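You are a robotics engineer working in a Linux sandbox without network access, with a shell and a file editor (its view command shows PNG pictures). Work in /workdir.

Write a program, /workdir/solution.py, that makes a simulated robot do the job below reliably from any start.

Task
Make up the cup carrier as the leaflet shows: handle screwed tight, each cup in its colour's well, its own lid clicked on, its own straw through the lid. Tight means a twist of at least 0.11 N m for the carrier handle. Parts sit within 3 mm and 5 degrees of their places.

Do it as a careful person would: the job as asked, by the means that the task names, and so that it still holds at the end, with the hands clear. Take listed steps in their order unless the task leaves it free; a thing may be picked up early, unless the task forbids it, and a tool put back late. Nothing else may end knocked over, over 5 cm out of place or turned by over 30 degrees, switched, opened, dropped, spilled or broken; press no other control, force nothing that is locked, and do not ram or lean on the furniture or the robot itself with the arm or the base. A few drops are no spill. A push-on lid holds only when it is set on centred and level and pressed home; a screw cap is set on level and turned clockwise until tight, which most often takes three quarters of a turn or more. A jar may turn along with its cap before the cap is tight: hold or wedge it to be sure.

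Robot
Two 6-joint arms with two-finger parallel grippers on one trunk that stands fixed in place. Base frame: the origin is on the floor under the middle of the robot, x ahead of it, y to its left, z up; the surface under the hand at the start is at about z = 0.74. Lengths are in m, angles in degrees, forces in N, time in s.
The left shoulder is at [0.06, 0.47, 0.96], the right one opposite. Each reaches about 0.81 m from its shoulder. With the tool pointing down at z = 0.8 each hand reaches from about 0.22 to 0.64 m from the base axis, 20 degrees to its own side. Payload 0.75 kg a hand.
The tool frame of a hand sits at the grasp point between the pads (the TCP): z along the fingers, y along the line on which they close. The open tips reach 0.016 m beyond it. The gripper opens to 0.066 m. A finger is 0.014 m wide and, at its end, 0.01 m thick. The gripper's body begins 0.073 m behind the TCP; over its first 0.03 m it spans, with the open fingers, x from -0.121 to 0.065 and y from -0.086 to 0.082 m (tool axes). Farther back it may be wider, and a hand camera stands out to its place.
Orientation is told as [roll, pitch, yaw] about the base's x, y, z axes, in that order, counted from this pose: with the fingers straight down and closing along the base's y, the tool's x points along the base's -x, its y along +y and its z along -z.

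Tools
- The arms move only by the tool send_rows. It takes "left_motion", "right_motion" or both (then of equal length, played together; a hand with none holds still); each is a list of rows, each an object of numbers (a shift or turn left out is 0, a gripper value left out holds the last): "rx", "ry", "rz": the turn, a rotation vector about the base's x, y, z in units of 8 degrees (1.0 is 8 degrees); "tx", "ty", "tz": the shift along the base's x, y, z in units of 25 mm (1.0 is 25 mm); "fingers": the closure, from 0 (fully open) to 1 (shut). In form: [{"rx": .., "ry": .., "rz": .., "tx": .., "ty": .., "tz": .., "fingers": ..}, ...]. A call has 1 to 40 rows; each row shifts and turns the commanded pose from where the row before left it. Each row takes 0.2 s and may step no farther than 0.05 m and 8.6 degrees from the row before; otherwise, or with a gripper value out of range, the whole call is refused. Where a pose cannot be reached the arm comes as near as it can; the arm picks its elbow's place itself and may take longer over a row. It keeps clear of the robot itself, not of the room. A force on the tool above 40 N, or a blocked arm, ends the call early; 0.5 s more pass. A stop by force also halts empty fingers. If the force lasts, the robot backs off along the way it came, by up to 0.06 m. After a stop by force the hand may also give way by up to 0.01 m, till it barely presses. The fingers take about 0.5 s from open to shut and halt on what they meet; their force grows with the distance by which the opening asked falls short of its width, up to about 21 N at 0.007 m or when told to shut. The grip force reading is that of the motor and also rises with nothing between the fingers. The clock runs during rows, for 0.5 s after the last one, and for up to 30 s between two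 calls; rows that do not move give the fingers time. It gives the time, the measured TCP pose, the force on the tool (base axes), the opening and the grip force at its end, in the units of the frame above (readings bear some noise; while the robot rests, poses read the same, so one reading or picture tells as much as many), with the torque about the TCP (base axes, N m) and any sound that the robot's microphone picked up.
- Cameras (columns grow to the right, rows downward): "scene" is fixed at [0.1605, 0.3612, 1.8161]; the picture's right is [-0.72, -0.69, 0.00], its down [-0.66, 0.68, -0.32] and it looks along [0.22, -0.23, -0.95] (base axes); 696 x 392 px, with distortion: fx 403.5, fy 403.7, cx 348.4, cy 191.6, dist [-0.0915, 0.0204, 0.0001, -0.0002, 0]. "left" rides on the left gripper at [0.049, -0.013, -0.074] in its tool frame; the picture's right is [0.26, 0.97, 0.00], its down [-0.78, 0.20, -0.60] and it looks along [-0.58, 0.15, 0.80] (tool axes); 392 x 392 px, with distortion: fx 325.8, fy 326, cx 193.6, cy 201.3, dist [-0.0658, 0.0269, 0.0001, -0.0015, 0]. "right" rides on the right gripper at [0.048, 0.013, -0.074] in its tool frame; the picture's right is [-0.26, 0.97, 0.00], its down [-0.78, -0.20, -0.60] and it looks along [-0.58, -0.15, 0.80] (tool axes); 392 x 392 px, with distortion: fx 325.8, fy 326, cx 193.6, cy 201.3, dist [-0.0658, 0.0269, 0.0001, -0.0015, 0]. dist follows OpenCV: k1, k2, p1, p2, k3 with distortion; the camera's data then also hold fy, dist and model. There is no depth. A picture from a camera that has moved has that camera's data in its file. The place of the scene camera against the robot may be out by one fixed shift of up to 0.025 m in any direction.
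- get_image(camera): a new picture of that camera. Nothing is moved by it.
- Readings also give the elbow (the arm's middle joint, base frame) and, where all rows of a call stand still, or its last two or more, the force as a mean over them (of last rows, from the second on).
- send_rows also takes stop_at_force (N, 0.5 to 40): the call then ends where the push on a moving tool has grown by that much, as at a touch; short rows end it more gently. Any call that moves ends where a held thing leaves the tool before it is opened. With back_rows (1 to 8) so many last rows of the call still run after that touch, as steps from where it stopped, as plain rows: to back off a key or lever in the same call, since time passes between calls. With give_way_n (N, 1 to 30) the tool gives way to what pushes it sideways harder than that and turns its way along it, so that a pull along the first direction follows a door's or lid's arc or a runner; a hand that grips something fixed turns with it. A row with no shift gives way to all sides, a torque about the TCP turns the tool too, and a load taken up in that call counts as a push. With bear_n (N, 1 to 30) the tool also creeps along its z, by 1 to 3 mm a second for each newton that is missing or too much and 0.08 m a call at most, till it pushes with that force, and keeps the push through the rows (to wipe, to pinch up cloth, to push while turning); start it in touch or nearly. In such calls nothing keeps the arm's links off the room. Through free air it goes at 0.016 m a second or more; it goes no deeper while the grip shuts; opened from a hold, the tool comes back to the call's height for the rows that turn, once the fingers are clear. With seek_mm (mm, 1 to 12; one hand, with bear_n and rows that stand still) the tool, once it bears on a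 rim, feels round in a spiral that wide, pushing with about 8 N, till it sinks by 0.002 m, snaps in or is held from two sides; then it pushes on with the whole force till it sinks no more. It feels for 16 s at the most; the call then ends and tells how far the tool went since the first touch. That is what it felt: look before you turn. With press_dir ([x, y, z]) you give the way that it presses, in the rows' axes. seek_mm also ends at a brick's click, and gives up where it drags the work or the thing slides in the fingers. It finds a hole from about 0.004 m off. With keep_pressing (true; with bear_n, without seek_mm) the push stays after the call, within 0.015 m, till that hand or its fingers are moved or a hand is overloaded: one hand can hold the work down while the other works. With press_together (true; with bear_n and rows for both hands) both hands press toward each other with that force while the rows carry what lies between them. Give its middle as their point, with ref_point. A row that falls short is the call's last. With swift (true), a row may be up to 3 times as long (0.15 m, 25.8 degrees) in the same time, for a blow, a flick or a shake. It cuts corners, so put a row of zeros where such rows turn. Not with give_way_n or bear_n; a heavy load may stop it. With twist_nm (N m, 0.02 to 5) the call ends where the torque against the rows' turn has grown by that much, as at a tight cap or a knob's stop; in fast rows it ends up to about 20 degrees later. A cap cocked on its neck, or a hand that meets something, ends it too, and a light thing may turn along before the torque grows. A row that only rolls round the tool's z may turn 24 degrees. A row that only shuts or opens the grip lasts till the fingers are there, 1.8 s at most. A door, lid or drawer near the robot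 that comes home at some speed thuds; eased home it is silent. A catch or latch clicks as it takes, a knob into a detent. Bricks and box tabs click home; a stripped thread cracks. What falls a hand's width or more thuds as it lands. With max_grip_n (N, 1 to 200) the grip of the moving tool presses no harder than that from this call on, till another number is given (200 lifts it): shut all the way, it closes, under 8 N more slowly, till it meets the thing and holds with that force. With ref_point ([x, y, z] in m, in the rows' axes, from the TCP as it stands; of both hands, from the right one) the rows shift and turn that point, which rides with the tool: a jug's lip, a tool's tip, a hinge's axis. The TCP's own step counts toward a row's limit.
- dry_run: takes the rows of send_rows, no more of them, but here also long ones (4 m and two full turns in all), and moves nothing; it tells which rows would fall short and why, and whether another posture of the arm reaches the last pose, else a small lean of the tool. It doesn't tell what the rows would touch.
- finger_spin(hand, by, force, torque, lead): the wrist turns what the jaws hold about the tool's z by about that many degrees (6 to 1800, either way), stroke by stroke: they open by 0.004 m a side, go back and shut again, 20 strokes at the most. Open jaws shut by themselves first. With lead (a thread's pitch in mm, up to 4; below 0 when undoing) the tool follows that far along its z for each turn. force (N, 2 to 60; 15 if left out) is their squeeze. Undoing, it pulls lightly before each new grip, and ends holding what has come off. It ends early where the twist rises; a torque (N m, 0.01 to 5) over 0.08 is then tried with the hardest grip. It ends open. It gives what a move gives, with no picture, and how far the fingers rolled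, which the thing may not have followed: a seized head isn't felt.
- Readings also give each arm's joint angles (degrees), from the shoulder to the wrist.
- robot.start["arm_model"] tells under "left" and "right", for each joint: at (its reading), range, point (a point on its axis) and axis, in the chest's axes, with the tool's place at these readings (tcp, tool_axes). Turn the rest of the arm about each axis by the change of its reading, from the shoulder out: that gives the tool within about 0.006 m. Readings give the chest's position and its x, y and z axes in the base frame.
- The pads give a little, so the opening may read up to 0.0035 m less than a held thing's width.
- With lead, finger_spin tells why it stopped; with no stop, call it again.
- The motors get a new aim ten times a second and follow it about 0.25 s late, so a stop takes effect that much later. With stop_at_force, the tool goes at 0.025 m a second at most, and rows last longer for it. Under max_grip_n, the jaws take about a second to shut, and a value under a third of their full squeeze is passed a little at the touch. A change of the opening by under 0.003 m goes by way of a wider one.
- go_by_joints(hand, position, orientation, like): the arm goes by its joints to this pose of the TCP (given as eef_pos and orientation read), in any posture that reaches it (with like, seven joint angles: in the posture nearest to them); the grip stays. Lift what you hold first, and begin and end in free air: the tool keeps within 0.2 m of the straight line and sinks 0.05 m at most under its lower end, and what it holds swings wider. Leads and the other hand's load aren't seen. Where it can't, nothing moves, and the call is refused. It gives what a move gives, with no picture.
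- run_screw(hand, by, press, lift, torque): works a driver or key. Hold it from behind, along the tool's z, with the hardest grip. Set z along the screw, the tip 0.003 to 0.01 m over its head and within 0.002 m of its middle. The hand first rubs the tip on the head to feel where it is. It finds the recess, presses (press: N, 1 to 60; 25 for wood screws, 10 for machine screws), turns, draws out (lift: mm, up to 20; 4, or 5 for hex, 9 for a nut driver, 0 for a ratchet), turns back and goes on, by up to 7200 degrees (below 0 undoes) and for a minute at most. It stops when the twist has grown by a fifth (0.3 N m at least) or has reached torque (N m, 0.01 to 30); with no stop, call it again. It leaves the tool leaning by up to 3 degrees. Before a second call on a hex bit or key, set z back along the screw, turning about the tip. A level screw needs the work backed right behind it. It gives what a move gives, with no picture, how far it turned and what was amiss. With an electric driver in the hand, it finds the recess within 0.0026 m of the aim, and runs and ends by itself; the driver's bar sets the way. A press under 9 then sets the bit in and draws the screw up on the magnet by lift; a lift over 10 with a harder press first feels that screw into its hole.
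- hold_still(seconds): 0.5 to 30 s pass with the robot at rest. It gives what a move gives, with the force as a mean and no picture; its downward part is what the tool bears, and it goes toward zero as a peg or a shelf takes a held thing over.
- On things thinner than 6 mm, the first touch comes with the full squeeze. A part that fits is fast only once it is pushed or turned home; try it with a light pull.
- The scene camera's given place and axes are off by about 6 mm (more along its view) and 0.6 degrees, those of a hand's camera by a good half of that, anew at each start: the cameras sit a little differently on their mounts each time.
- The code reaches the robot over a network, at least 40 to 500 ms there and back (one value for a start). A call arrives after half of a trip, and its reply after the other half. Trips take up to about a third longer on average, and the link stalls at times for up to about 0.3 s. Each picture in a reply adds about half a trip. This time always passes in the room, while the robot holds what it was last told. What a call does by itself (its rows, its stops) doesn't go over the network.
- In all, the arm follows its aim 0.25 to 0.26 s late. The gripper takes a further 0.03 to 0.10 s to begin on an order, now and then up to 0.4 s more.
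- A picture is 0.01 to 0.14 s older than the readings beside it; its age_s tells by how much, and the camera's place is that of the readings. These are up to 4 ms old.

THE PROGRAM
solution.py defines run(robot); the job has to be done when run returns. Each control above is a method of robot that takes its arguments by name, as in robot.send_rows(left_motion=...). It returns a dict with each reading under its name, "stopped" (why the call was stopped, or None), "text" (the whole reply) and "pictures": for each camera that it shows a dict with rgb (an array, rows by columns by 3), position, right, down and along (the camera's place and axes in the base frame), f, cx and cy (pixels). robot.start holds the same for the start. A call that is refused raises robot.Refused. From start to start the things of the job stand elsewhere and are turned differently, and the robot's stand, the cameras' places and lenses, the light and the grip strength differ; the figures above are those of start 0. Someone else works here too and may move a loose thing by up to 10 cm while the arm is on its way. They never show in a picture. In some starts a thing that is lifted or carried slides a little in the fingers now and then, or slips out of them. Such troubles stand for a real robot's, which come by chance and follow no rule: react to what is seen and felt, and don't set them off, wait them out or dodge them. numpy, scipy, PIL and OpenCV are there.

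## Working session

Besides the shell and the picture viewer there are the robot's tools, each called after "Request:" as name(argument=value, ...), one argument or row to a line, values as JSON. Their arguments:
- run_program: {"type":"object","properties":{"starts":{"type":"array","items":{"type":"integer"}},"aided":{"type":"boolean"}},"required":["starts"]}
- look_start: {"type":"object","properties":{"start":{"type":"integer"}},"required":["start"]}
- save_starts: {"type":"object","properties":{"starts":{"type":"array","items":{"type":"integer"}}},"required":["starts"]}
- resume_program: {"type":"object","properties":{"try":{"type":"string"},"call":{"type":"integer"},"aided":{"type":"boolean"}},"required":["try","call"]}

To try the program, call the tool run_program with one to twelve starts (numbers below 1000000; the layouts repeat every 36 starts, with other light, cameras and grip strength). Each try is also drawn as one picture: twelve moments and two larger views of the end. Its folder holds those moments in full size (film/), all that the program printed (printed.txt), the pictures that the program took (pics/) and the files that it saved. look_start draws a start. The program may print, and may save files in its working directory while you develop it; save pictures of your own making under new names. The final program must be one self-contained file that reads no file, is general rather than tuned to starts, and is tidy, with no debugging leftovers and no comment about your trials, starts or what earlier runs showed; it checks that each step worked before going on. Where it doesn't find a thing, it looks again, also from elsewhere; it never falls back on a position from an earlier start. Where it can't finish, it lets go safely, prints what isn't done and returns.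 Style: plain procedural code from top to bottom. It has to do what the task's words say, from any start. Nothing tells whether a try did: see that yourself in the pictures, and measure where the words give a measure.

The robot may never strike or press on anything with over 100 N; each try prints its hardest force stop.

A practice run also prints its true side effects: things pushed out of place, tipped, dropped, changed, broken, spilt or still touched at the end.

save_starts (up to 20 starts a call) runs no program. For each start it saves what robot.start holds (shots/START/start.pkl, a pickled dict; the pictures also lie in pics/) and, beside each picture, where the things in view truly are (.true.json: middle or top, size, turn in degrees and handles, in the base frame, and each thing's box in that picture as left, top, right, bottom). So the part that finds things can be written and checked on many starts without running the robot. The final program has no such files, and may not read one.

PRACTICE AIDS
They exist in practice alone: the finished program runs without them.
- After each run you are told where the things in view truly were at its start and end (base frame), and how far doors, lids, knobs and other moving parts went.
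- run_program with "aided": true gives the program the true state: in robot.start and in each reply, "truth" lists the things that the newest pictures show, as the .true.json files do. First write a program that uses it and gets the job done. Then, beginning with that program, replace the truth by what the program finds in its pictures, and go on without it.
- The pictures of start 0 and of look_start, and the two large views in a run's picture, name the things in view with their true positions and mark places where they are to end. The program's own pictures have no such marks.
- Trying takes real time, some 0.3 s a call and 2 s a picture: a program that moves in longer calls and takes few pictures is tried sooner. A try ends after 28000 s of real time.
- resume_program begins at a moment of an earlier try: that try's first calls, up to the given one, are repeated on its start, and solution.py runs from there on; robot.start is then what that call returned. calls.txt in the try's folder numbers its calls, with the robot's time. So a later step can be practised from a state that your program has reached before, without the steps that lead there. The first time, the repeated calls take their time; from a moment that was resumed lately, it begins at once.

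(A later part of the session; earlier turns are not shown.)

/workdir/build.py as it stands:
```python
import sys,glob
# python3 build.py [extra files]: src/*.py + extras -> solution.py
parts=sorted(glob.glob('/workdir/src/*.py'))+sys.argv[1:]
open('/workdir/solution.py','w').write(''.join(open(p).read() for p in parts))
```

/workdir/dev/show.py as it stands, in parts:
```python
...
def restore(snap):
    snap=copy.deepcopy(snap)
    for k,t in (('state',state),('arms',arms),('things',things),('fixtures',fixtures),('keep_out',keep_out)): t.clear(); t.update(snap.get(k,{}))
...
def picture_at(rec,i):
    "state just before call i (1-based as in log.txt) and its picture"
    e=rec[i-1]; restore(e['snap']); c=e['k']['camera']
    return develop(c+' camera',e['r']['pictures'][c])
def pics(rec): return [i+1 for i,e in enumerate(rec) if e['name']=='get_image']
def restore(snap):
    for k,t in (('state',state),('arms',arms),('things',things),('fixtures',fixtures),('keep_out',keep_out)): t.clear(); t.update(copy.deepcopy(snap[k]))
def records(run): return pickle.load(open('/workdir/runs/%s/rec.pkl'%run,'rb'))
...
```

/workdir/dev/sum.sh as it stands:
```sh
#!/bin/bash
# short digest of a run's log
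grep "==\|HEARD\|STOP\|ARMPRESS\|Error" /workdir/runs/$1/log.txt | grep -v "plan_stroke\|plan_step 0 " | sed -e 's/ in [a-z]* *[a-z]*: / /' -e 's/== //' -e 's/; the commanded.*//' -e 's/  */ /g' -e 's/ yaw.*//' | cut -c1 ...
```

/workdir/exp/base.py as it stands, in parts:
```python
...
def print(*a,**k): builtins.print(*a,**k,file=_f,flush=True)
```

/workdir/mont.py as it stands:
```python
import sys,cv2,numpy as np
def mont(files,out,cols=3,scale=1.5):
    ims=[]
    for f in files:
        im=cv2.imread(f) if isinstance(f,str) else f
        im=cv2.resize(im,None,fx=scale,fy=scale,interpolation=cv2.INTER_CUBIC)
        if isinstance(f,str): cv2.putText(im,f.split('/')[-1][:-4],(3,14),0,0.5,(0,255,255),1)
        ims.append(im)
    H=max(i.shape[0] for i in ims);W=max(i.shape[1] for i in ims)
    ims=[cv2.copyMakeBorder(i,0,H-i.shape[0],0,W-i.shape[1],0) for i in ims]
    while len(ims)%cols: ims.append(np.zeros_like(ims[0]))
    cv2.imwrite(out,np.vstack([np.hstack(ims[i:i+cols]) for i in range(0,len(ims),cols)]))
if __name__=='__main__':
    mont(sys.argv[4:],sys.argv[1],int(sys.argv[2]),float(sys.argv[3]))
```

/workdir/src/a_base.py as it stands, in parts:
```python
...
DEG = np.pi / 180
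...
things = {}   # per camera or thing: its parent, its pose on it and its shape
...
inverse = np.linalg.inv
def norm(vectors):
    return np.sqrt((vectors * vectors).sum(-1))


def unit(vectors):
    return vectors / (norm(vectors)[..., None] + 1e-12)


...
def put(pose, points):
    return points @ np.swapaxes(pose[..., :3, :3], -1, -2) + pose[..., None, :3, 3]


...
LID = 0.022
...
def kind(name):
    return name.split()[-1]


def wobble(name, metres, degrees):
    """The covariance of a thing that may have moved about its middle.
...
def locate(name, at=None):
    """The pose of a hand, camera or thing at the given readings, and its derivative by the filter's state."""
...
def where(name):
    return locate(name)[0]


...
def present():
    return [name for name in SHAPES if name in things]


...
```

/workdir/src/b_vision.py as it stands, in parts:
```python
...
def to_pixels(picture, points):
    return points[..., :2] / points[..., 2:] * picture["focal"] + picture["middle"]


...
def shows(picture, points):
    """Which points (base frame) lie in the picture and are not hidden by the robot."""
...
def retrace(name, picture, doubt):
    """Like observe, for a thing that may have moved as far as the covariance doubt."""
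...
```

```bash
cd /workdir; dev/sum.sh 029_start1014 130 | grep -v "hover\|lower 0.0\|before easing" | tail -60; cat runs/029_start1014/printed.txt | tail -20
```

```text
[254 724s] STOP stopped in row 17 (right hand): the torque grew by the amount asked
[260 732s] stroke along 10 pried 0 total 1101 handle [ 0. 0. 13.5] tilt 0.0 | [475.1 0.1 762.9] err [-0.9 3.1 -0.1] tilt 0.4/0
[270 753s] close_on left red cup h110 t-30 gap 50.4 q [-23. 30. 91. 27. 37. 128.]
[281 794s] lower 23.5: 24.6 red cup [-54.2 -31. 38.1] tilt 0.1
[289 810s] install DONE red cup [-55. -31.5 13.7] tilt 0.2 | [464.7 62.3 812.7] err [-2.3 2.3 -0.3] tilt 0.1/0
[297 829s] close_on left green cup h111 t-45 gap 50.0 q [-44. 37. 84. 52. 58. 77.]
[309 873s] lower 23.5: 23.4 green cup [ 53.1 -30.1 36.9] tilt 0.2
[317 888s] install DONE green cup [ 53.1 -31. 13.8] tilt 0.8 | [425.6 -39.7 813.1] err [-0.4 0.3 0.1] tilt 0.4/0
[317 894s] plan_step 200 blue cup
[333 930s] stroke along 90 pried 0 total 1101 handle [-0. -0. 13.5] tilt 0.0 | [481.5 -5. 762.7] err [-1.5 2. -0.3] tilt 0.4/0
[347 960s] stroke along 103 pried 0 total 1102 handle [ 0. 0. 13.5] tilt 0.0 | [495.7 0.3 762.6] err [-1.3 1.3 -0.4] tilt 0.4/0
[354 976s] close_on left blue cup h110 t-30 gap 50.2 q [-26. 33. 86. 25. 82. 45.]
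[366 1033s] lower 23.5: 22.2 blue cup [-1.1 62.5 35.7] tilt 0.1
[368 1037s] lower 42.5: 42.0 blue cup [-1. 62.7 55.5] tilt 0.2
[376 1070s] lower 23.5: 32.5 blue cup [ 1.1 56.8 46. ] tilt 1.2
[377 1074s] lower 20.5: 22.2 blue cup [-3.5 61.4 35.7] tilt 0.6
[379 1079s] lower 42.5: 41.4 blue cup [-0.4 62.2 54.9] tilt 0.1
[386 1109s] lower 23.5: 21.0 blue cup [-1.8 63.8 34.5] tilt 0.3
[394 1123s] install DONE blue cup [-0.5 62.1 14.5] tilt 0.4 | [443.6 34.1 813.9] err [-1.4 1.1 0.9] tilt 0.2/0
[403 1155s] close_on right blue lid h24 t-40 gap 19.8 q [11. 46. 86. 61. 26. 93.]
[415 1210s] lower 1.0: 0.9 blue lid [ -0.4 0.5 112.6] tilt 0.2
[416 1214s] HEARD snap
[417 1215s] press 0.1 blue lid [ -2.2 -0.7 111.8] tilt 2.1
[421 1224s] install DONE blue lid [ 1.4 2.7 111.9] tilt 2.0 | [444. 37.8 876.1] err [-2. 4.8 0.1] tilt 2.0/0
[421 1238s] plan_step 120 green lid
[435 1276s] stroke along 89 pried 0 total 1102 handle [-0. 0. 13.5] tilt 0.0 | [496.1 1.5 761.9] err [-1.9 2.5 -1.1] tilt 0.3/0
[448 1301s] stroke along 27 pried 0 total 1106 handle [ 0. -0. 13.5] tilt 0.0 | [496.6 -2.7 762.1] err [-1.4 1.3 -0.9] tilt 0.4/0
[456 1320s] close_on right green lid h24 t-30 gap 19.7 q [48. 35. 98. -1. 66. 23.]
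[458 1330s] INJECT drop green lid [487. -75. 898.]
[459 1332s] HEARD thud
[460 1333s] SETBACK in install the right arm was stopped: held thing left the tool (injected)
[476 1387s] look_again missing [] done 5
[476 1387s] INJECT move red lid [15. 68.]
[479 1396s] SETBACK in close_on the red lid is not where it was
[491 1439s] look_again missing [] done 5
[498 1456s] close_on left red lid h24 t-20 gap 19.5 q [-45. 27. 114. 18. 55. 34.]
[500 1469s] INJECT drop red lid [418. 13. 943.]
[501 1470s] HEARD thud
[502 1471s] SETBACK in put_down the left arm was stopped: held thing left the tool (injected)
[518 1527s] look_again missing [] done 5
[525 1546s] close_on right green lid h24 t-30 gap 20.6 q [ 50. 43. 88. -46. 44. -98.]
[536 1595s] lower 1.0: 1.4 green lid [ -0. -0.8 113.1] tilt 0.3
[537 1598s] HEARD snap
[538 1599s] press -0.7 green lid [ -1.6 -2.6 111. ] tilt 1.6
[542 1606s] install DONE green lid [ -0.1 -0.7 111.1] tilt 0.3 | [498.4 -63.3 875.9] err [-1.6 2.7 -0.1] tilt 0.7/0
[551 1628s] SETBACK in close_on the left hand did not get hold of the red lid
[565 1678s] look_again missing [] done 6
[574 1696s] SETBACK in close_on the left hand did not get hold of the red lid
[589 1747s] look_again missing [] done 6
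[597 1763s] SETBACK in close_on the left hand did not get hold of the red lid
[611 1807s] look_again missing [] done 6
[618 1821s] SETBACK in close_on the left hand did not get hold of the red lid
[633 1874s] look_again missing [] done 6
[641 1894s] SETBACK in close_on the left hand did not get hold of the red lid
[655 1936s] look_again missing [] done 6
[662 1953s] SETBACK in close_on the left hand did not get hold of the red lid
[676 2000s] look_again missing [] done 6
[684 2019s] SETBACK in close_on the left hand did not get hold of the red lid
[699 2071s] look_again missing [] done 6
[706 2090s] SETBACK in close_on the left hand did not get hold of the red lid
Setback: the right arm was stopped: held thing left the tool (injected)
Setback: the red lid is not where it was
Setback: the left arm was stopped: held thing left the tool (injected)
Setback: the left hand did not get hold of the red lid
Setback: the left hand did not get hold of the red lid
Setback: the left hand did not get hold of the red lid
Setback: the left hand did not get hold of the red lid
Setback: the left hand did not get hold of the red lid
Setback: the left hand did not get hold of the red lid
Setback: the left hand did not get hold of the red lid
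Setback: the left hand did not get hold of the red lid
Not done: red lid, red straw, green straw, blue straw
```

```bash
cd /workdir; awk -F'[][ ]' '$2>=500 && $2<=566' runs/029_start1014/log.txt | grep "red lid\|fingers\|SETBACK" | cut -c1-200 | head -50; cat dev/show.py; cat dev/v1.py
```

```text
[500 1469s] == INJECT drop red lid [418.  13. 943.]
[502 1471s] == SETBACK in put_down the left arm was stopped: held thing left the tool (injected)
[503 1472s]   fingers 0.048 left gap 47.5 grip 0.1 F [-2.3, 4.9, -1.7] T [-0.14, -0.18, -0.03]
[518 1527s]    red lid None [301.9 131.8 763.2] err [-4.1  1.8 12.2] tilt 1.2/180 yaw -110.0 age 0
[519 1533s]   fingers 0.048 right gap 48.1 grip 0.0 F [-0.6, -1.1, -0.6] T [0.07, 0.0, 0.0]
[525 1546s]   fingers 0 right gap 20.6 grip 32.9 F [-1.8, -2.0, 1.0] T [0.09, -0.06, 0.13]
[539 1600s]   fingers 0.048 right gap 47.5 grip 0.1 F [-1.5, -3.4, -0.8] T [0.09, -0.16, 0.12]
[542 1607s] == plan_step 0 red lid
[544 1613s]   fingers 0.048 left gap 47.5 grip 0.0 F [0.0, -0.6, -0.6] T [-0.03, -0.01, 0.04]
[547 1622s]     obs left  red lid True 1.00/129 [301.4 130.8 765.8] err [-4.6  0.8 14.8] tilt 1.0/180 yaw -110.0 age 0
[549 1625s]     obs left  red lid True 1.00/145 [301.2 130.9 765.5] err [-4.8  0.9 14.5] tilt 1.0/180 yaw -110.0 age 0
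[551 1628s]   fingers 0 left gap 0.0 grip 22.8 F [0.4, 0.2, -0.5] T [0.24, 0.09, 0.01]
[551 1628s] == SETBACK in close_on the left hand did not get hold of the red lid
[552 1628s]   fingers 0.048 left gap 48.1 grip 0.0 F [0.6, -1.7, -1.0] T [0.19, 0.07, 0.02]
[565 1677s]     obs left  red lid True 1.00/57 [301.9 128.8 766.3] err [-4.1 -1.2 15.3] tilt 1.0/180 yaw -110.0 age 0
[565 1677s]     obs left  red lid True 0.95/40 [302.2 128.4 761.8] err [-3.8 -1.6 10.8] tilt 0.9/180 yaw -110.0 age 0
[565 1677s]     obs right red lid True 0.92/25 [301.9 128.9 762.5] err [-4.1 -1.1 11.5] tilt 1.5/180 yaw -110.0 age 0
[565 1677s]     obs right red lid True 0.93/42 [302.1 129.3 762.8] err [-3.9 -0.7 11.8] tilt 1.0/180 yaw -110.0 age 0
[565 1677s]     obs scene red lid True 1.00/20 [302.1 129.8 762.8] err [-3.9 -0.2 11.8] tilt 1.0/180 yaw -110.0 age 0
[565 1678s]    red lid None [302.  129.8 762.8] err [-4.  -0.2 11.8] tilt 1.0/180 yaw -110.0 age 0
[565 1678s] == plan_step 0 red lid
[566 1683s]   fingers 0.048 left gap 48.1 grip 0.1 F [0.3, 0.1, -0.1] T [-0.02, 0.03, 0.01]
import sys,pickle,time,os,copy
os.chdir('/tmp'); sys.path.insert(0,'/workdir')
import numpy as np, cv2
import solution as S
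from solution import *
from mont import mont
PAL=np.array([[128,128,128],[0,0,255],[0,255,0],[255,0,0],[0,140,200],[0,0,0]],np.uint8)
def draw(pic,items,s=2,gain=1.3,labels=False,edges=True):
    im=PAL[pic['labels']] if labels else (pic['rgb']*gain).clip(0,255).astype(np.uint8)[:,:,::-1]
    im=cv2.resize(im,None,fx=s,fy=s,interpolation=cv2.INTER_NEAREST if labels else cv2.INTER_CUBIC)
    for name,T in items:
        P,n,l=outline(name,T,pic,surroundings([name]))
        if not len(P): continue
        uv=to_pixels(pic,put(inverse(pic['pose'])@T,P)); off,found,bare=find_edges(pic,uv,n,l,2.5)
        for u,o,f,b in zip(uv,off,found,bare):
            c=(255,255,0) if not b else (0,255,255) if f and abs(o)<1 else (255,0,255)
            cv2.circle(im,tuple(((u+.5)*s-.5).round().astype(int)),1,c,-1)
    return im
def crop(im,pic,p,s,half):
    u=(to_pixels(pic,put(inverse(pic['pose']),np.array([p])))[0]*s).astype(int)
    im=cv2.copyMakeBorder(im,half,half,half,half,0); u=u.clip(0,np.array(im.shape[1::-1])-2*half)
    return im[u[1]:u[1]+2*half,u[0]:u[0]+2*half]
def restore(snap):
    snap=copy.deepcopy(snap)
    for k,t in (('state',state),('arms',arms),('things',things),('fixtures',fixtures),('keep_out',keep_out)): t.clear(); t.update(snap.get(k,{}))
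def load_rec(run): return pickle.load(open(f'/workdir/runs/{run}/rec.pkl','rb'))
def picture_at(rec,i):
    "state just before call i (1-based as in log.txt) and its picture"
    e=rec[i-1]; restore(e['snap']); c=e['k']['camera']
    return develop(c+' camera',e['r']['pictures'][c])
def pics(rec): return [i+1 for i,e in enumerate(rec) if e['name']=='get_image']
def restore(snap):
    for k,t in (('state',state),('arms',arms),('things',things),('fixtures',fixtures),('keep_out',keep_out)): t.clear(); t.update(copy.deepcopy(snap[k]))
def records(run): return pickle.load(open('/workdir/runs/%s/rec.pkl'%run,'rb'))
np.set_printoptions(precision=3,suppress=True,linewidth=200)
from show import *
# usage: v1.py run scale cols [labels] idx...
run=sys.argv[1]; sc=float(sys.argv[2]); cols=int(sys.argv[3]); a=sys.argv[4:]
lab='l' in a; raw='r' in a; a=[int(x) for x in a if x not in 'lr']
rec=load_rec(run); ims=[]
for i in [max(j for j in pics(rec) if j<=k) for k in a] or pics(rec):
    pic=picture_at(rec,i); before=[(n,where(n)) for n in present()]
    for n in present(): observe(n,pic)
    pic['pose']=locate(pic['camera'],pic['at'])[0]
    im=draw(pic,[] if raw else [(n,where(n)) for n in present()],sc); cv2.putText(im,str(i)+pic['camera'][0],(3,16),0,.6,(0,255,255),2); ims.append(im)
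    if lab: ims.append(draw(pic,[],sc,labels=True))
mont(ims,'/workdir/v/a.png',cols,1)
```

```bash
cd /workdir; grep -l "held thing left" runs/*/log.txt | head -20; for r in 029_start74; do n=$(grep -n "STOP.*held thing left" runs/$r/log.txt | head -1 | cut -d: -f1); sed -n "$((n-12)),$((n+8))p" runs/$r/log.txt | cut -c1-220; done; echo; dev/sum.sh 029_start57 130 | grep -B6 -A4 "SETBACK"
```

```text
runs/012_start18/log.txt
runs/023_start0/log.txt
runs/025_start62/log.txt
runs/027_start54/log.txt
runs/029_start1001/log.txt
runs/029_start1002/log.txt
runs/029_start1003/log.txt
runs/029_start1014/log.txt
runs/029_start74/log.txt
[354 1164s] == install DONE blue cup in carrier: [ 0.4 62.8 14.3] tilt 0.1 | [497.  -16.4 816.3] err [14.  -0.4  3.3] tilt 0.2/0 yaw -177.0 age 0
[354 1168s] == plan_step 0 red lid
[355 1175s]   move right 20 err [-0.22  1.37  1.2 ] dq [ 0.52  0.04 -0.26 -0.19  0.24  0.84] q [  6. -35. 115.  -0.  85.   1.] F [1.6, 0.4, 0.5]
[356 1176s]   fingers 0.048 left gap 48.1 grip 0.0 F [2.7, -1.3, 1.5] T [0.21, -0.13, 0.08]
[357 1178s]   move left 15 err [-0.52 -0.   -1.31] dq [-0.02  0.14  0.01 -0.07  0.02  0.04] q [-37.  30.  96.  38.  48.  88.] F [1.0, 0.1, -1.6]
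[358 1180s]     obs left  red lid True 1.00/124 [537.8 273.1 764.7] err [11.8  1.1  5.7] tilt 1.4/0 yaw 44.0 age 0
[359 1182s]   move left 5 err [-0.81  0.57 -0.35] dq [-0.   -0.05  0.16 -0.02  0.03 -0.02] q [-35.  35.  96.  42.  43.  84.] F [-0.9, -0.1, -2.1]
[360 1183s]     obs left  red lid True 1.00/136 [537.4 273.3 764.9] err [11.4  1.3  5.9] tilt 2.1/0 yaw 44.0 age 0
[361 1185s]   move left 4 err [-1.44  0.23 -0.44] dq [-0.04 -0.04  0.1  -0.35  0.18  0.2 ] q [-33.  39.  95.  45.  40.  82.] F [-1.3, 1.2, -1.9]
[362 1186s]   move left 1 err [-0.16 -0.34 -0.34] dq [-0.06  0.04  0.05  0.19 -0.07 -0.38] q [-34.  39.  95.  46.  40.  81.] F [-0.1, 0.8, -0.8]
[363 1188s]   fingers 0 left gap 20.3 grip 21.0 F [2.5, -2.6, 0.5] T [0.12, 0.09, 0.19]
[363 1188s] == close_on left red lid h24 t-30 gap 20.3 q [-34.  39.  95.  46.  40.  81.]
[364 1189s] STOP stopped in row 7 (left hand): the held thing left the tool; the commanded pose is now the measured one
[364 1189s] == SETBACK in pick the left arm was stopped: stopped in row 7 (left hand): the held thing left the tool; the commanded pose is now the measured one
[365 1191s]   fingers 0.048 left gap 47.9 grip 0.0 F [4.7, -2.2, 0.0] T [0.11, 0.09, 0.19]
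[366 1193s]   move left 8 err [-0.52 -0.18 -2.83] dq [ 0.04  0.23  0.13 -0.16 -0.33  0.09] q [-38.  26.  97.  38.  50.  87.] F [4.8, -3.3, -0.9]
[368 1198s]   move left 25 err [ 0.44 -0.8  -0.46] dq [-0.28  0.05  0.06  0.08 -0.12 -0.31] q [  5. -35. 115.   0.  85.  -0.] F [-2.1, 0.8, -2.9]
[369 1204s]   move left 14 err [ 0.72  1.26 -1.01] dq [ 0.11  0.25 -0.11  0.18  0.07  0.2 ] q [-13.   7.  91.  12.  81.  62.] F [-0.3, 0.1, -0.7]
[371 1208s]   move left 22 err [ 0.97 -1.43 -1.98] dq [ 0.05  0.51 -0.55 -0.24 -0.01  0.14] q [ -46.   44.   35.    2.   87. -113.] F [11.1, -12.2, 3.4]
[373 1213s]   move left 21 err [ 1.03 -0.2   0.3 ] dq [ 0.28  0.13 -0.12 -0.4  -0.12  0.33] q [  5. -35. 115.  -0.  85.   0.] F [0.7, -0.5, -0.6]
[375 1219s]   move right 19 err [ 1.45 -0.23  0.42] dq [-0.18  0.08 -0.12  0.21 -0.12 -0.44] q [ 41.  11.  91.   5.  44. -84.] F [1.0, 1.4, -0.8]

[423 1170s] lower 1.0: 1.3 blue lid [ -0.3 0.5 113. ] tilt 0.3
[424 1172s] HEARD snap
[425 1173s] press 0.3 blue lid [ -3.2 -0.8 112. ] tilt 1.5
[429 1182s] install DONE blue lid [ -1.1 -0.2 110.7] tilt 0.0 | [451.1 1.2 875.5] err [ 1.1 2.2 -0.5] tilt 0.4/0
[429 1194s] plan_step 120 green lid
[445 1239s] stroke along 101 pried 0 total 1081 handle [-0. -0. 13.5] tilt 0.0 | [507. -29.2 762.1] err [ 1. 1.8 -0.9] tilt 0.3/0
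[450 1250s] SETBACK in close_on the green lid is not where it was
[462 1299s] look_again missing [] done 5
[470 1320s] close_on left red lid h24 t-30 gap 20.5 q [-16. 40. 94. -9. 78. -12.]
[480 1367s] hover red lid [ 0.1 1.1 128. ] tilt 0.4 q [-56. 37. 70. 20. 46. 141.]
[481 1369s] lower 1.0: 1.6 red lid [ -1. -0.1 113.3] tilt 0.2
```

```bash
cd /workdir; for r in 029_start1001 029_start1002 029_start1003; do echo $r; dev/sum.sh $r 150 | grep "SETBACK\|INJECT\|look_again\|STOP\|hand_over\|put_down"; done
```

```text
029_start1001
[56 264s] INJECT move handle [ 27. -34.]
[59 298s] SETBACK in close_on the handle is not where it was
[72 349s] look_again missing [] done 0
[94 434s] hand_over [ 455.5 63.7 1203.5] err [ 3.5 -0.3 -0.5] tilt 163.4/164
[190 692s] STOP stopped in row 16 (left hand): the torque grew by the amount asked
[297 1030s] SETBACK in install the blue cup is not where it should be
[306 1079s] look_again missing [] done 3
[328 1162s] INJECT move carrier [-32. -15.]
[335 1180s] SETBACK in close_on the green lid is not where it was
[348 1235s] look_again missing [] done 4
[384 1368s] INJECT drop blue lid [324. -89. 814.]
[386 1370s] SETBACK in install the left arm was stopped: held thing left the tool (injected)
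[402 1418s] look_again missing [] done 5
[552 1918s] INJECT drop green straw [635. 221. 896.]
[554 1921s] SETBACK in install the left arm was stopped: held thing left the tool (injected)
[570 1972s] look_again missing [] done 9
[570 1980s] SETBACK in plan_step no hand can take the green straw to its place
[581 2027s] look_again missing [] done 9
[581 2033s] SETBACK in plan_step no hand can take the green straw to its place
[592 2089s] look_again missing [] done 9
[592 2100s] SETBACK in plan_step no hand can take the green straw to its place
[603 2151s] look_again missing [] done 9
[603 2158s] SETBACK in plan_step no hand can take the green straw to its place
[614 2208s] look_again missing [] done 9
[614 2213s] SETBACK in plan_step no hand can take the green straw to its place
[626 2252s] look_again missing [] done 9
[626 2259s] SETBACK in plan_step no hand can take the green straw to its place
[638 2299s] look_again missing [] done 9
[638 2304s] SETBACK in plan_step no hand can take the green straw to its place
029_start1002
[105 478s] SETBACK in install the handle is not where it should be
[113 512s] look_again missing [] done 0
[269 889s] STOP stopped in row 26 (left hand): the torque grew by the amount asked
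[303 1005s] INJECT move green cup [ 5. -69.]
[307 1019s] SETBACK in close_on the green cup is not where it was
[320 1064s] look_again missing [] done 2
[374 1234s] INJECT drop blue cup [447. -18. 968.]
[376 1236s] SETBACK in install the left arm was stopped: held thing left the tool (injected)
[392 1284s] look_again missing [] done 3
[432 1417s] INJECT drop green lid [548. 130. 977.]
[434 1419s] SETBACK in install the left arm was stopped: held thing left the tool (injected)
[450 1466s] look_again missing [] done 4
[516 1692s] SETBACK in plan_step no hand can take the green lid to its place
[529 1744s] look_again missing [] done 6
[529 1753s] SETBACK in plan_step no hand can take the green lid to its place
[540 1798s] look_again missing [] done 6
[540 1803s] SETBACK in plan_step no hand can take the green lid to its place
[553 1857s] look_again missing [] done 6
[553 1864s] SETBACK in plan_step no hand can take the green lid to its place
[564 1908s] look_again missing [] done 6
[564 1917s] SETBACK in plan_step no hand can take the green lid to its place
[577 1981s] look_again missing [] done 6
[577 1987s] SETBACK in plan_step no hand can take the green lid to its place
[588 2035s] look_again missing [] done 6
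[588 2040s] SETBACK in plan_step no hand can take the green lid to its place
[599 2079s] look_again missing [] done 6
[599 2083s] SETBACK in plan_step no hand can take the green lid to its place
029_start1003
[216 678s] INJECT move red cup [-44. -66.]
[219 684s] SETBACK in close_on the red cup is not where it was
[231 722s] look_again missing [] done 1
[240 747s] INJECT drop red cup [502. 80. 943.]
[242 750s] SETBACK in install the left arm was stopped: held thing left the tool (injected)
[258 796s] look_again missing [] done 1
[258 798s] INJECT move carrier [ 18. -48.]
[267 826s] INJECT drop green cup [433. 200. 792.]
[269 829s] SETBACK in put_down the left arm was stopped: held thing left the tool (injected)
[286 883s] look_again missing [] done 1
[644 2108s] look_again missing [] done 10
```

```bash
cd /workdir; for r in 025_start62 027_start54; do n=$(grep -n "STOP.*held thing left" runs/$r/log.txt | head -1 | cut -d: -f1); sed -n "$((n-5)),$((n+2))p" runs/$r/log.txt | cut -c1-200; echo; done; echo 57; awk -F'[][ ]' '$2>=445 && $2<=451' runs/029_start57/log.txt | grep "green lid\|move\|SETBACK" | cut -c1-200; echo 1001;  awk -F'[][ ]' '$2>=284 && $2<=297' runs/029_start1001/log.txt | grep "blue cup\|move\|SETBACK" | cut -c1-200; echo 1002; awk -F'[][ ]' '$2>=90 && $2<=105' runs/029_start1002/log.txt | grep "handle\|move\|SETBACK" | cut -c1-200
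```

```text
[219 543s]     obs left  blue lid True 0.97/37 [ 362.8 -273.7  757.9] err [ 0.8 -2.7  1.9] tilt 9.6/11 yaw -40.0 age 0
[219 543s]     obs left  blue straw True 1.00/84 [437.7 -62.7 837.1] err [ 2.7 -2.7  2.1] tilt 0.3/0 yaw -90.0 age 0
[219 544s]     obs left  handle True 0.84/63 [366.6 115.5 851.4] err [ 5.6 -2.5 -2.6] tilt 0.9/0 yaw -99.0 age 0
[220 545s]   move left 4 err [-0.63 -0.73 -1.79] dq [-0.11  0.26 -0.07 -0.    0.03 -0.12] q [-50.  24.  80.   1.  75.  36.] F [5.1, -6.6, 1.1]
[221 546s]   fingers 0 left gap 30.3 grip 33.2 F [5.0, -6.9, 0.1] T [0.19, 0.2, 0.05]
[222 550s] STOP stopped in row 14 (left hand): the held thing left the tool; the commanded pose is now the measured one
[222 550s]   move left 14 err [-15.77 -13.26   8.88] dq [-2.15 -1.14  0.08 -0.95 -0.06 -7.4 ] q [-52.  23.  82.  -1.  74.  88.] F [0.7, -3.1, 1.0]
[222 550s] =  before easing left gap 0.1 grip 19.2 F [0.7, -3.1, 1.0] T [0.27, 0.06, -0.01]

[61 258s]   move left 5 err [-0.57  0.43 -0.47] dq [-0.02 -0.06  0.02 -0.73  0.19  0.29] q [-67.  43.  66.  55.  23. 115.] F [1.0, -2.1, -0.5]
[62 260s]     obs left  handle True 0.97/121 [ 414.6 -162.5  849.2] err [3.6 0.5 1.2] tilt 0.1/0 yaw 157.0 age 0
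[63 262s]   move left 4 err [0.02 0.21 0.41] dq [ 0.02 -0.09  0.1   0.01 -0.05 -0.32] q [-66.  49.  56.  49.  24. 123.] F [2.1, -6.1, -0.5]
[64 266s]   fingers 0 left gap 29.0 grip 25.4 F [0.6, -2.6, 0.2] T [-0.07, -0.22, 0.03]
[64 266s] == close_on left handle h181 t-60 gap 29.0 q [-65.  49.  56.  48.  23. 124.]
[65 269s] STOP stopped in row 7 (left hand): the held thing left the tool; the commanded pose is now the measured one
[65 269s] == SETBACK in pick the left arm was stopped: stopped in row 7 (left hand): the held thing left the tool; the commanded pose is now the measured one
[66 271s]   fingers 0.055999999999999994 left gap 55.8 grip 0.1 F [2.5, -7.0, 2.0] T [0.16, 0.11, 0.17]

57
[447 1244s]   move right 15 err [0.36 1.52 0.04] dq [ 0.07  0.03 -0.1  -0.03 -0.23 -0.04] q [ 54.  32.  93. -32.  65. 116.] F [1.0, 1.8, -1.3]
[448 1246s]     obs right green lid True 0.98/96 [ 421.2 -198.7  759.2] err [-0.8  2.3  0.2] tilt 0.3/0 yaw -159.0 age 0
[449 1248s]   move right 5 err [0.08 0.98 1.43] dq [ 0.09 -0.13 -0.09 -0.02  0.09 -0.02] q [ 52.  35.  94. -35.  60. 118.] F [0.1, -0.4, -1.1]
[450 1250s]     obs right green lid False 0.00/150 [ 421.3 -198.7  759.3] err [-0.7  2.3  0.3] tilt 0.3/0 yaw -159.0 age 2
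[450 1250s] == SETBACK in close_on the green lid is not where it was
[451 1255s]   move right 23 err [-0.56  1.85  0.11] dq [ 0.58 -0.29  0.21 -0.11 -0.25  0.57] q [  6. -35. 115.  -0.  85.   1.] F [-0.4, 0.7, 0.1]
1001
[284 951s]   move left 37 err [-0.57  1.54 -1.52] dq [0.07 0.09 0.18 0.03 0.14 0.02] q [-44.  31.  74.  14.  81.  67.] F [1.2, -0.7, -1.0]
[287 966s]   move right 29 err [ 0.51 -0.09  0.65] dq [-0.09 -0.06 -0.07  0.28  0.05 -0.46] q [ 74.  32.  90. -37.  34.  47.] F [-0.6, -3.8, -1.1]
[288 969s]     obs right blue cup True 0.73/89 [438.1 177.2 858.4] err [ 3.1 -0.8  0.4] tilt 1.2/1 yaw 22.0 age 0
[289 974s]   move right 13 err [-0.4   0.33 -0.06] dq [ 0.07  0.02 -0.06  0.22  0.01 -0.27] q [  66.   37.  103. -117.   27.   70.] F [0.4, 0.9, -3.2]
[290 978s]     obs right blue cup False 0.49/92 [438.1 176.6 858.9] err [ 3.1 -1.4  0.9] tilt 1.1/1 yaw 22.0 age 0
[291 984s]   move right 18 err [-0.02  0.28  1.09] dq [ 0.   -0.11  0.02  0.18 -0.07 -0.52] q [ 48.  23.  99.   8.  19. -83.] F [-1.2, -1.7, -1.0]
[292 989s]     obs right blue cup True 0.93/80 [438.7 177.1 859.4] err [ 3.7 -0.9  0.4] tilt 1.1/1 yaw 22.0 age 0
[293 1004s]   move right 30 err [-0.07  0.63  0.42] dq [ 0.01  0.09 -0.11 -0.26  0.08  0.51] q [  81.   40.   82. -107.   47.  -87.] F [0.7, 4.3, -1.5]
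[294 1007s]     obs right blue cup False 0.06/46 [439.  176.9 860.1] err [ 4.  -1.1  1.1] tilt 1.0/1 yaw 22.0 age 0
[296 1027s]   move right 52 err [ 0.23 -0.23 -2.8 ] dq [-0.03  0.06  0.38 -0.15 -0.3   0.69] q [ 80.  61.  32. -43.  52. 150.] F [2.0, 16.9, -1.4]
[297 1030s]     obs right blue cup False 0.53/75 [439.2 176.7 860.9] err [ 4.2 -1.3  0.9] tilt 0.9/1 yaw 22.0 age 0
[297 1030s] == SETBACK in install the blue cup is not where it should be
1002
[90 412s]   move right 4 err [-0.17  1.88 10.41] dq [ 0.05 -0.8   0.14 -1.27 -0.49  0.27] q [ 63.  40.  71. -67.  31. -98.] F [0.6, 2.8, 4.3]
[90 412s] == lower 5.5: 16.0 handle in carrier: [-2.6  4.3 29.5] tilt 1.3
[91 414s]   move right 4 err [ 1.15  2.83 13.61] dq [ 0.01 -0.75 -0.45 -0.94 -0.28 -0.16] q [ 63.  40.  71. -68.  30. -98.] F [1.2, 1.2, 4.6]
[91 414s] == lower 2.5: 16.3 handle in carrier: [-3.6  6.5 29.8] tilt 1.5
[92 416s]   move right 3 err [-2.25  1.1  -2.83] dq [ 0.17  0.07  0.42 -0.59 -0.39  0.78] q [  63.   39.   71.  -63.   31. -102.] F [-0.3, -1.8, -2.6]
[92 416s] == lower 24.5: 21.6 handle in carrier: [-2.  -2.1 35.1] tilt 0.1
[94 421s]     obs left  handle False 0.43/23 [451.2  73.4 873.9] err [ 0.2 -2.6 -2.1] tilt 0.3/1 yaw -39.0 age 7
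[96 432s]   move left 22 err [-0.79 -0.73  0.12] dq [-0.18 -0.09  0.09  0.13 -0.07 -0.32] q [-26.  32.  76. -22.  85.  49.] F [1.5, -0.3, -0.4]
[97 434s]     obs left  handle True 0.79/43 [447.4  68.7 875.3] err [  4.4 -10.3   0.3] tilt 3.3/2 yaw -38.0 age 0
[98 443s]   move left 26 err [ 1.18 -1.6  -1.72] dq [-0.12  0.63 -0.93  0.08  0.07 -0.29] q [ -21.   55.   47.  -55.   80. -118.] F [5.7, -2.0, -0.8]
[99 448s]     obs left  handle False 0.36/23 [447.4  68.6 875.9] err [  4.4 -10.4  -0.1] tilt 3.2/2 yaw -38.0 age 0
[100 455s]   move left 5 err [-0.58 -0.87  1.98] dq [-0.1  -0.31  0.24 -0.07 -0.07  0.12] q [-19.  60.  58. -71.  83. -90.] F [-1.2, 0.6, -0.1]
[101 459s]     obs left  handle False 0.45/33 [447.5  68.5 876.3] err [  3.5 -10.5   0.3] tilt 3.2/2 yaw -38.0 age 0
[102 467s]   move left 11 err [1.86 1.08 0.29] dq [ 0.26  0.14 -0.21 -0.3  -0.06  0.29] q [ -30.   46.   35.  -23.   80. -157.] F [12.7, -7.2, 4.3]
[104 475s]   move left 4 err [-0.35  0.55  1.09] dq [ 0.05 -0.35  0.47 -0.09 -0.23  0.38] q [ -28.   44.   43.  -24.   75. -162.] F [-9.2, 5.7, -4.1]
[105 478s]     obs left  handle False 0.19/42 [447.6  68.5 876.7] err [  3.6 -10.5   0.7] tilt 3.1/2 yaw -38.0 age 0
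[105 478s] == SETBACK in install the handle is not where it should be
```

```bash
cd /workdir; python3 build.py; cd dev; python3 v1.py 029_start1014 1.3 4 r 547 549 522 524 555 557 560 562
```

```text
(no output)
```

View /workdir/v/a.png

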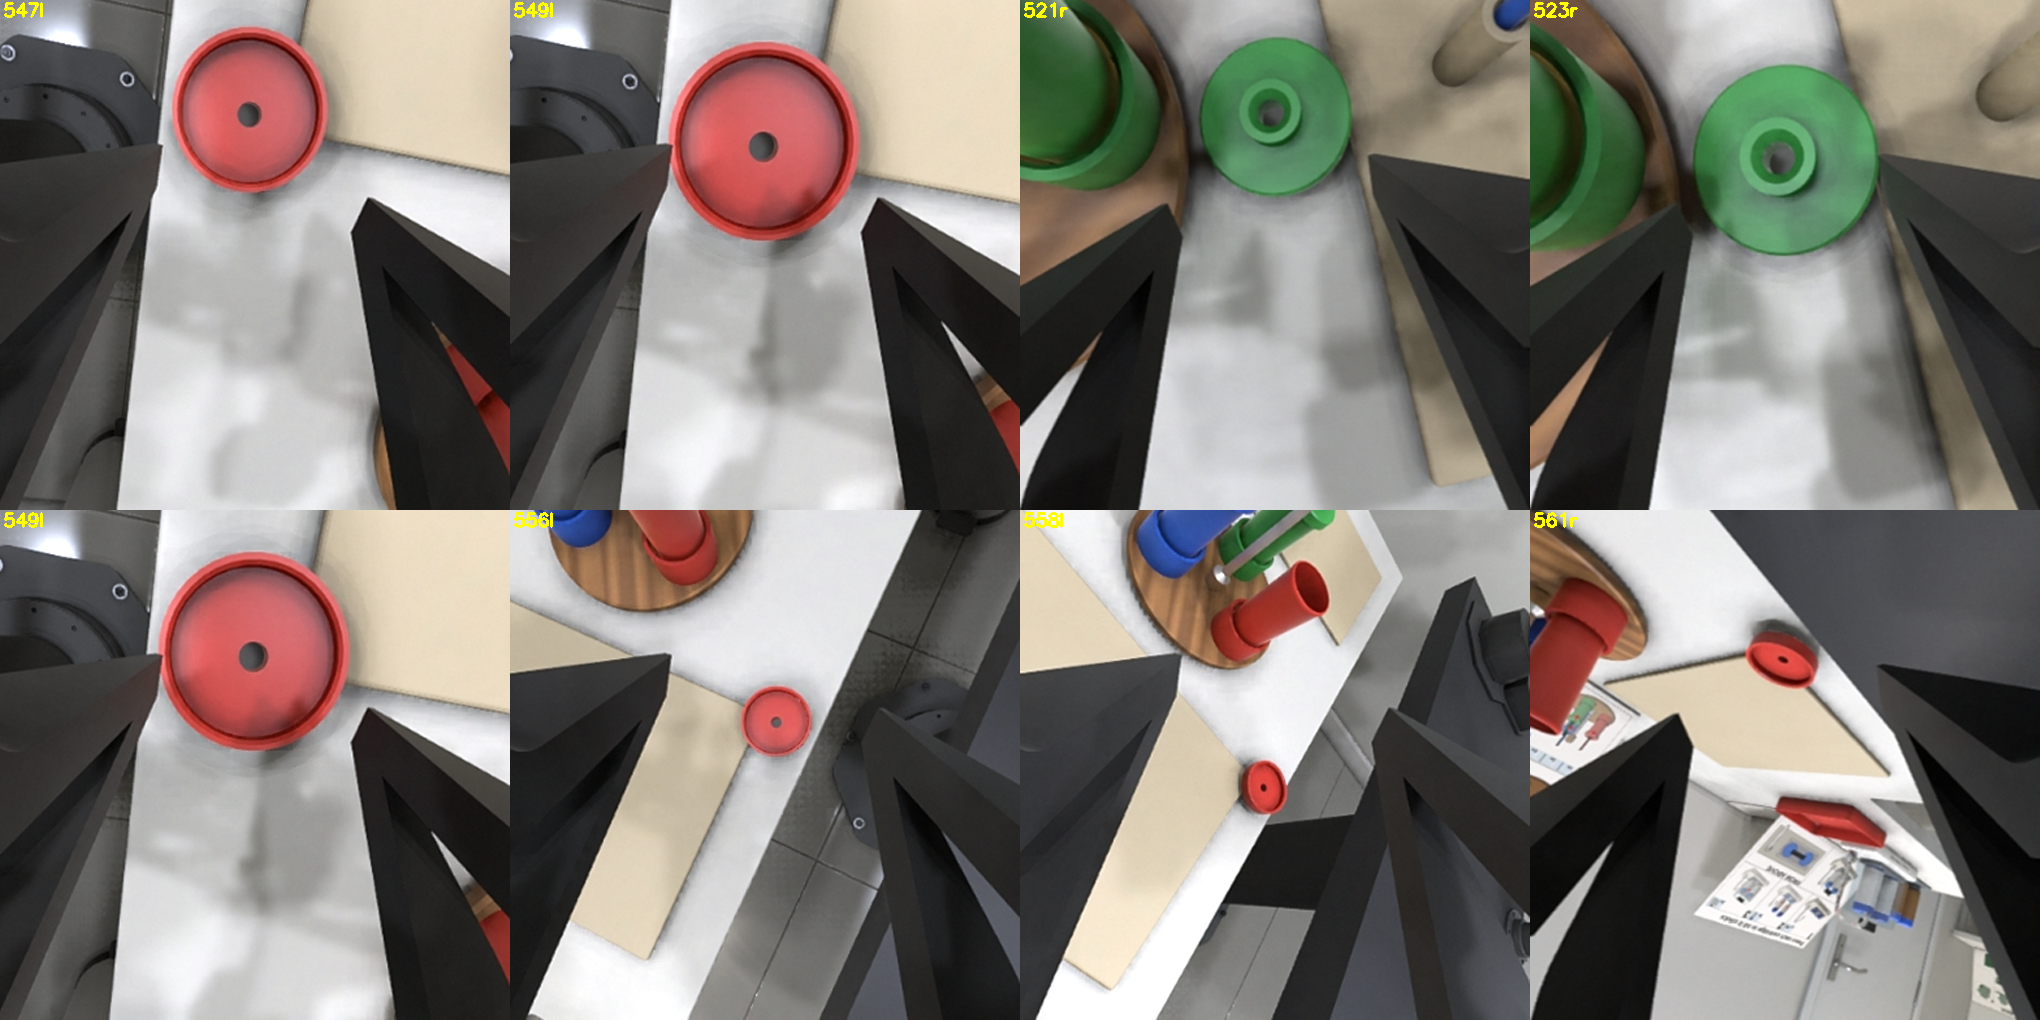

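```bash
cd /workdir/dev; cat > t50.py <<'E'
from show import *
import glob
def ring_step(pic, pose, radius, z):
    a=np.arange(36)*10*DEG
    pts=np.array([np.c_[r*np.cos(a), r*np.sin(a), z+0*a] for r in radius+np.arange(-2,2.1,1)*0.001])
    seen=put(inverse(pic['pose'])@pose, pts.reshape(-1,3))
    ok=shows(pic, put(pose, pts.reshape(-1,3))).reshape(5,-1).all(0)
    px=to_pixels(pic,seen).reshape(5,-1,2).astype(np.float32)
    v=cv2.remap(pic['rgb'].max(2),px,None,cv2.INTER_LINEAR)[:,ok]
    return np.median(np.ptp(v,axis=0)/(v.mean(0)+5)) if ok.sum()>10 else np.nan
for run in sys.argv[1:]:
    rec=records(run)
    for i in pics(rec):
        e=rec[i-1]
        if e['k']['camera']=='scene' or not any('lid' in n for n in e['snap']['things']): continue
        restore(e['snap']); cam=where(e['k']['camera']+' camera')
        for n in present():
            if kind(n)!='lid' or things[n]['parent'] is not None: continue
            w=cam[:3,3]-where(n)[:3,3]
            if norm(w)>0.25: continue
            pic=picture_at(rec,i)
            if not retrace(n,pic,wobble(n,.01,8)): continue
            pic['pose']=locate(pic['camera'],pic['at'])[0]; T=where(n); w=pic['pose'][:3,3]-T[:3,3]
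            tr=[t for t in e['r'].get('truth',[]) if t['name']=='cup lid']
            t=min(tr,key=lambda t:norm(np.array(t['centre'])-T[:3,3]))['tilt'] if tr else -1
            print(run,i,n,'d %.0f off-axis %.0f truth %d'%(norm(w)*1e3,np.arccos(unit(w)@T[:3,2])/DEG,t),'groove %.2f boss %.2f'%(ring_step(pic,T,.0255,.011),ring_step(pic,T,.0075,LID)))
E
python3 t50.py 029_start1014 029_start57 029_start70 029_start85 028_start55 027_start50 | awk '{print}' | cut -c1-110 | head -90
```

```text
029_start1014 399 blue lid d 182 off-axis 20 truth 0 groove 0.02 boss 0.50
029_start1014 401 blue lid d 146 off-axis 16 truth 0 groove 0.01 boss 0.48
029_start1014 452 green lid d 181 off-axis 12 truth 16 groove 0.02 boss 0.42
029_start1014 454 green lid d 146 off-axis 8 truth 16 groove 0.03 boss 0.46
029_start1014 494 red lid d 178 off-axis 6 truth 0 groove 0.02 boss 0.39
029_start1014 496 red lid d 144 off-axis 6 truth 0 groove 0.02 boss 0.40
029_start1014 521 green lid d 182 off-axis 12 truth 8 groove 0.03 boss 0.42
029_start1014 523 green lid d 146 off-axis 10 truth 8 groove 0.04 boss 0.43
029_start1014 547 red lid d 178 off-axis 5 truth 180 groove 0.57 boss 0.02
029_start1014 549 red lid d 144 off-axis 6 truth 180 groove 0.77 boss 0.02
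029_start1014 568 red lid d 178 off-axis 6 truth 180 groove 0.52 boss 0.02
029_start1014 572 red lid d 143 off-axis 6 truth 180 groove 0.75 boss 0.02
029_start1014 592 red lid d 177 off-axis 6 truth 180 groove 0.66 boss 0.01
029_start1014 594 red lid d 143 off-axis 6 truth 180 groove 0.79 boss 0.02
029_start1014 614 red lid d 179 off-axis 14 truth 180 groove 0.51 boss 0.02
029_start1014 616 red lid d 143 off-axis 9 truth 180 groove 0.74 boss 0.02
029_start1014 636 red lid d 178 off-axis 6 truth 180 groove 0.53 boss 0.02
029_start1014 638 red lid d 144 off-axis 6 truth 180 groove 0.78 boss 0.02
029_start1014 658 red lid d 181 off-axis 13 truth 180 groove 0.55 boss 0.01
029_start1014 660 red lid d 143 off-axis 9 truth 180 groove 0.71 boss 0.03
029_start1014 679 red lid d 178 off-axis 10 truth 180 groove 0.57 boss 0.02
029_start1014 682 red lid d 142 off-axis 10 truth 180 groove 0.67 boss 0.03
029_start1014 702 red lid d 178 off-axis 11 truth 180 groove 0.56 boss 0.02
029_start1014 704 red lid d 142 off-axis 9 truth 180 groove 0.71 boss 0.02
029_start57 404 blue lid d 181 off-axis 11 truth 11 groove 0.03 boss 0.41
029_start57 408 blue lid d 143 off-axis 8 truth 11 groove 0.03 boss 0.34
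029_start57 448 green lid d 176 off-axis 41 truth 0 groove 0.03 boss 0.39
029_start57 465 red lid d 186 off-axis 9 truth 0 groove 0.02 boss 0.42
029_start57 468 red lid d 149 off-axis 8 truth 0 groove 0.02 boss 0.33
029_start57 491 green lid d 175 off-axis 42 truth 0 groove 0.06 boss 0.38
029_start57 493 green lid d 138 off-axis 46 truth 0 groove 0.07 boss 0.34
029_start70 438 red lid d 182 off-axis 12 truth 0 groove 0.01 boss 0.44
029_start70 440 red lid d 143 off-axis 8 truth 0 groove 0.02 boss 0.38
029_start70 467 green lid d 178 off-axis 44 truth 15 groove 0.04 boss 0.47
029_start70 469 green lid d 140 off-axis 47 truth 15 groove 0.05 boss 0.48
029_start70 520 blue lid d 183 off-axis 5 truth 0 groove 0.02 boss 0.40
029_start70 522 blue lid d 148 off-axis 6 truth 0 groove 0.03 boss 0.41
029_start85 304 red lid d 181 off-axis 12 truth 0 groove 0.02 boss 0.39
029_start85 306 red lid d 145 off-axis 9 truth 0 groove 0.02 boss 0.32
029_start85 330 blue lid d 177 off-axis 41 truth 0 groove 0.05 boss 0.35
029_start85 332 blue lid d 140 off-axis 46 truth 0 groove 0.05 boss 0.34
029_start85 355 green lid d 180 off-axis 15 truth 0 groove 0.04 boss 0.32
029_start85 357 green lid d 143 off-axis 21 truth 0 groove 0.05 boss 0.25
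029_start85 367 green lid d 181 off-axis 7 truth 14 groove 0.03 boss 0.52
029_start85 371 green lid d 180 off-axis 11 truth 14 groove 0.03 boss 0.51
029_start85 373 green lid d 144 off-axis 9 truth 14 groove 0.02 boss 0.53
028_start55 399 green lid d 198 off-axis 31 truth 0 groove 0.02 boss 0.53
028_start55 399 blue lid d 168 off-axis 6 truth 0 groove 0.02 boss 0.36
028_start55 401 green lid d 177 off-axis 40 truth 0 groove 0.03 boss 0.60
028_start55 401 blue lid d 133 off-axis 5 truth 0 groove 0.03 boss 0.40
028_start55 426 green lid d 161 off-axis 57 truth 0 groove 0.04 boss 0.32
028_start55 428 green lid d 123 off-axis 61 truth 0 groove 0.05 boss 0.33
028_start55 484 red lid d 180 off-axis 5 truth 0 groove 0.02 boss 0.41
028_start55 486 red lid d 143 off-axis 6 truth 0 groove 0.02 boss 0.38
027_start50 502 red lid d 190 off-axis 22 truth 0 groove 0.02 boss 0.41
027_start50 504 red lid d 156 off-axis 16 truth 0 groove 0.01 boss 0.42
027_start50 529 green lid d 170 off-axis 58 truth 0 groove 0.04 boss 0.46
027_start50 531 green lid d 129 off-axis 64 truth 0 groove 0.10 boss 0.47
027_start50 636 blue lid d 176 off-axis 21 truth 0 groove 0.03 boss 0.34
027_start50 639 blue lid d 145 off-axis 15 truth 0 groove 0.03 boss 0.36
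```

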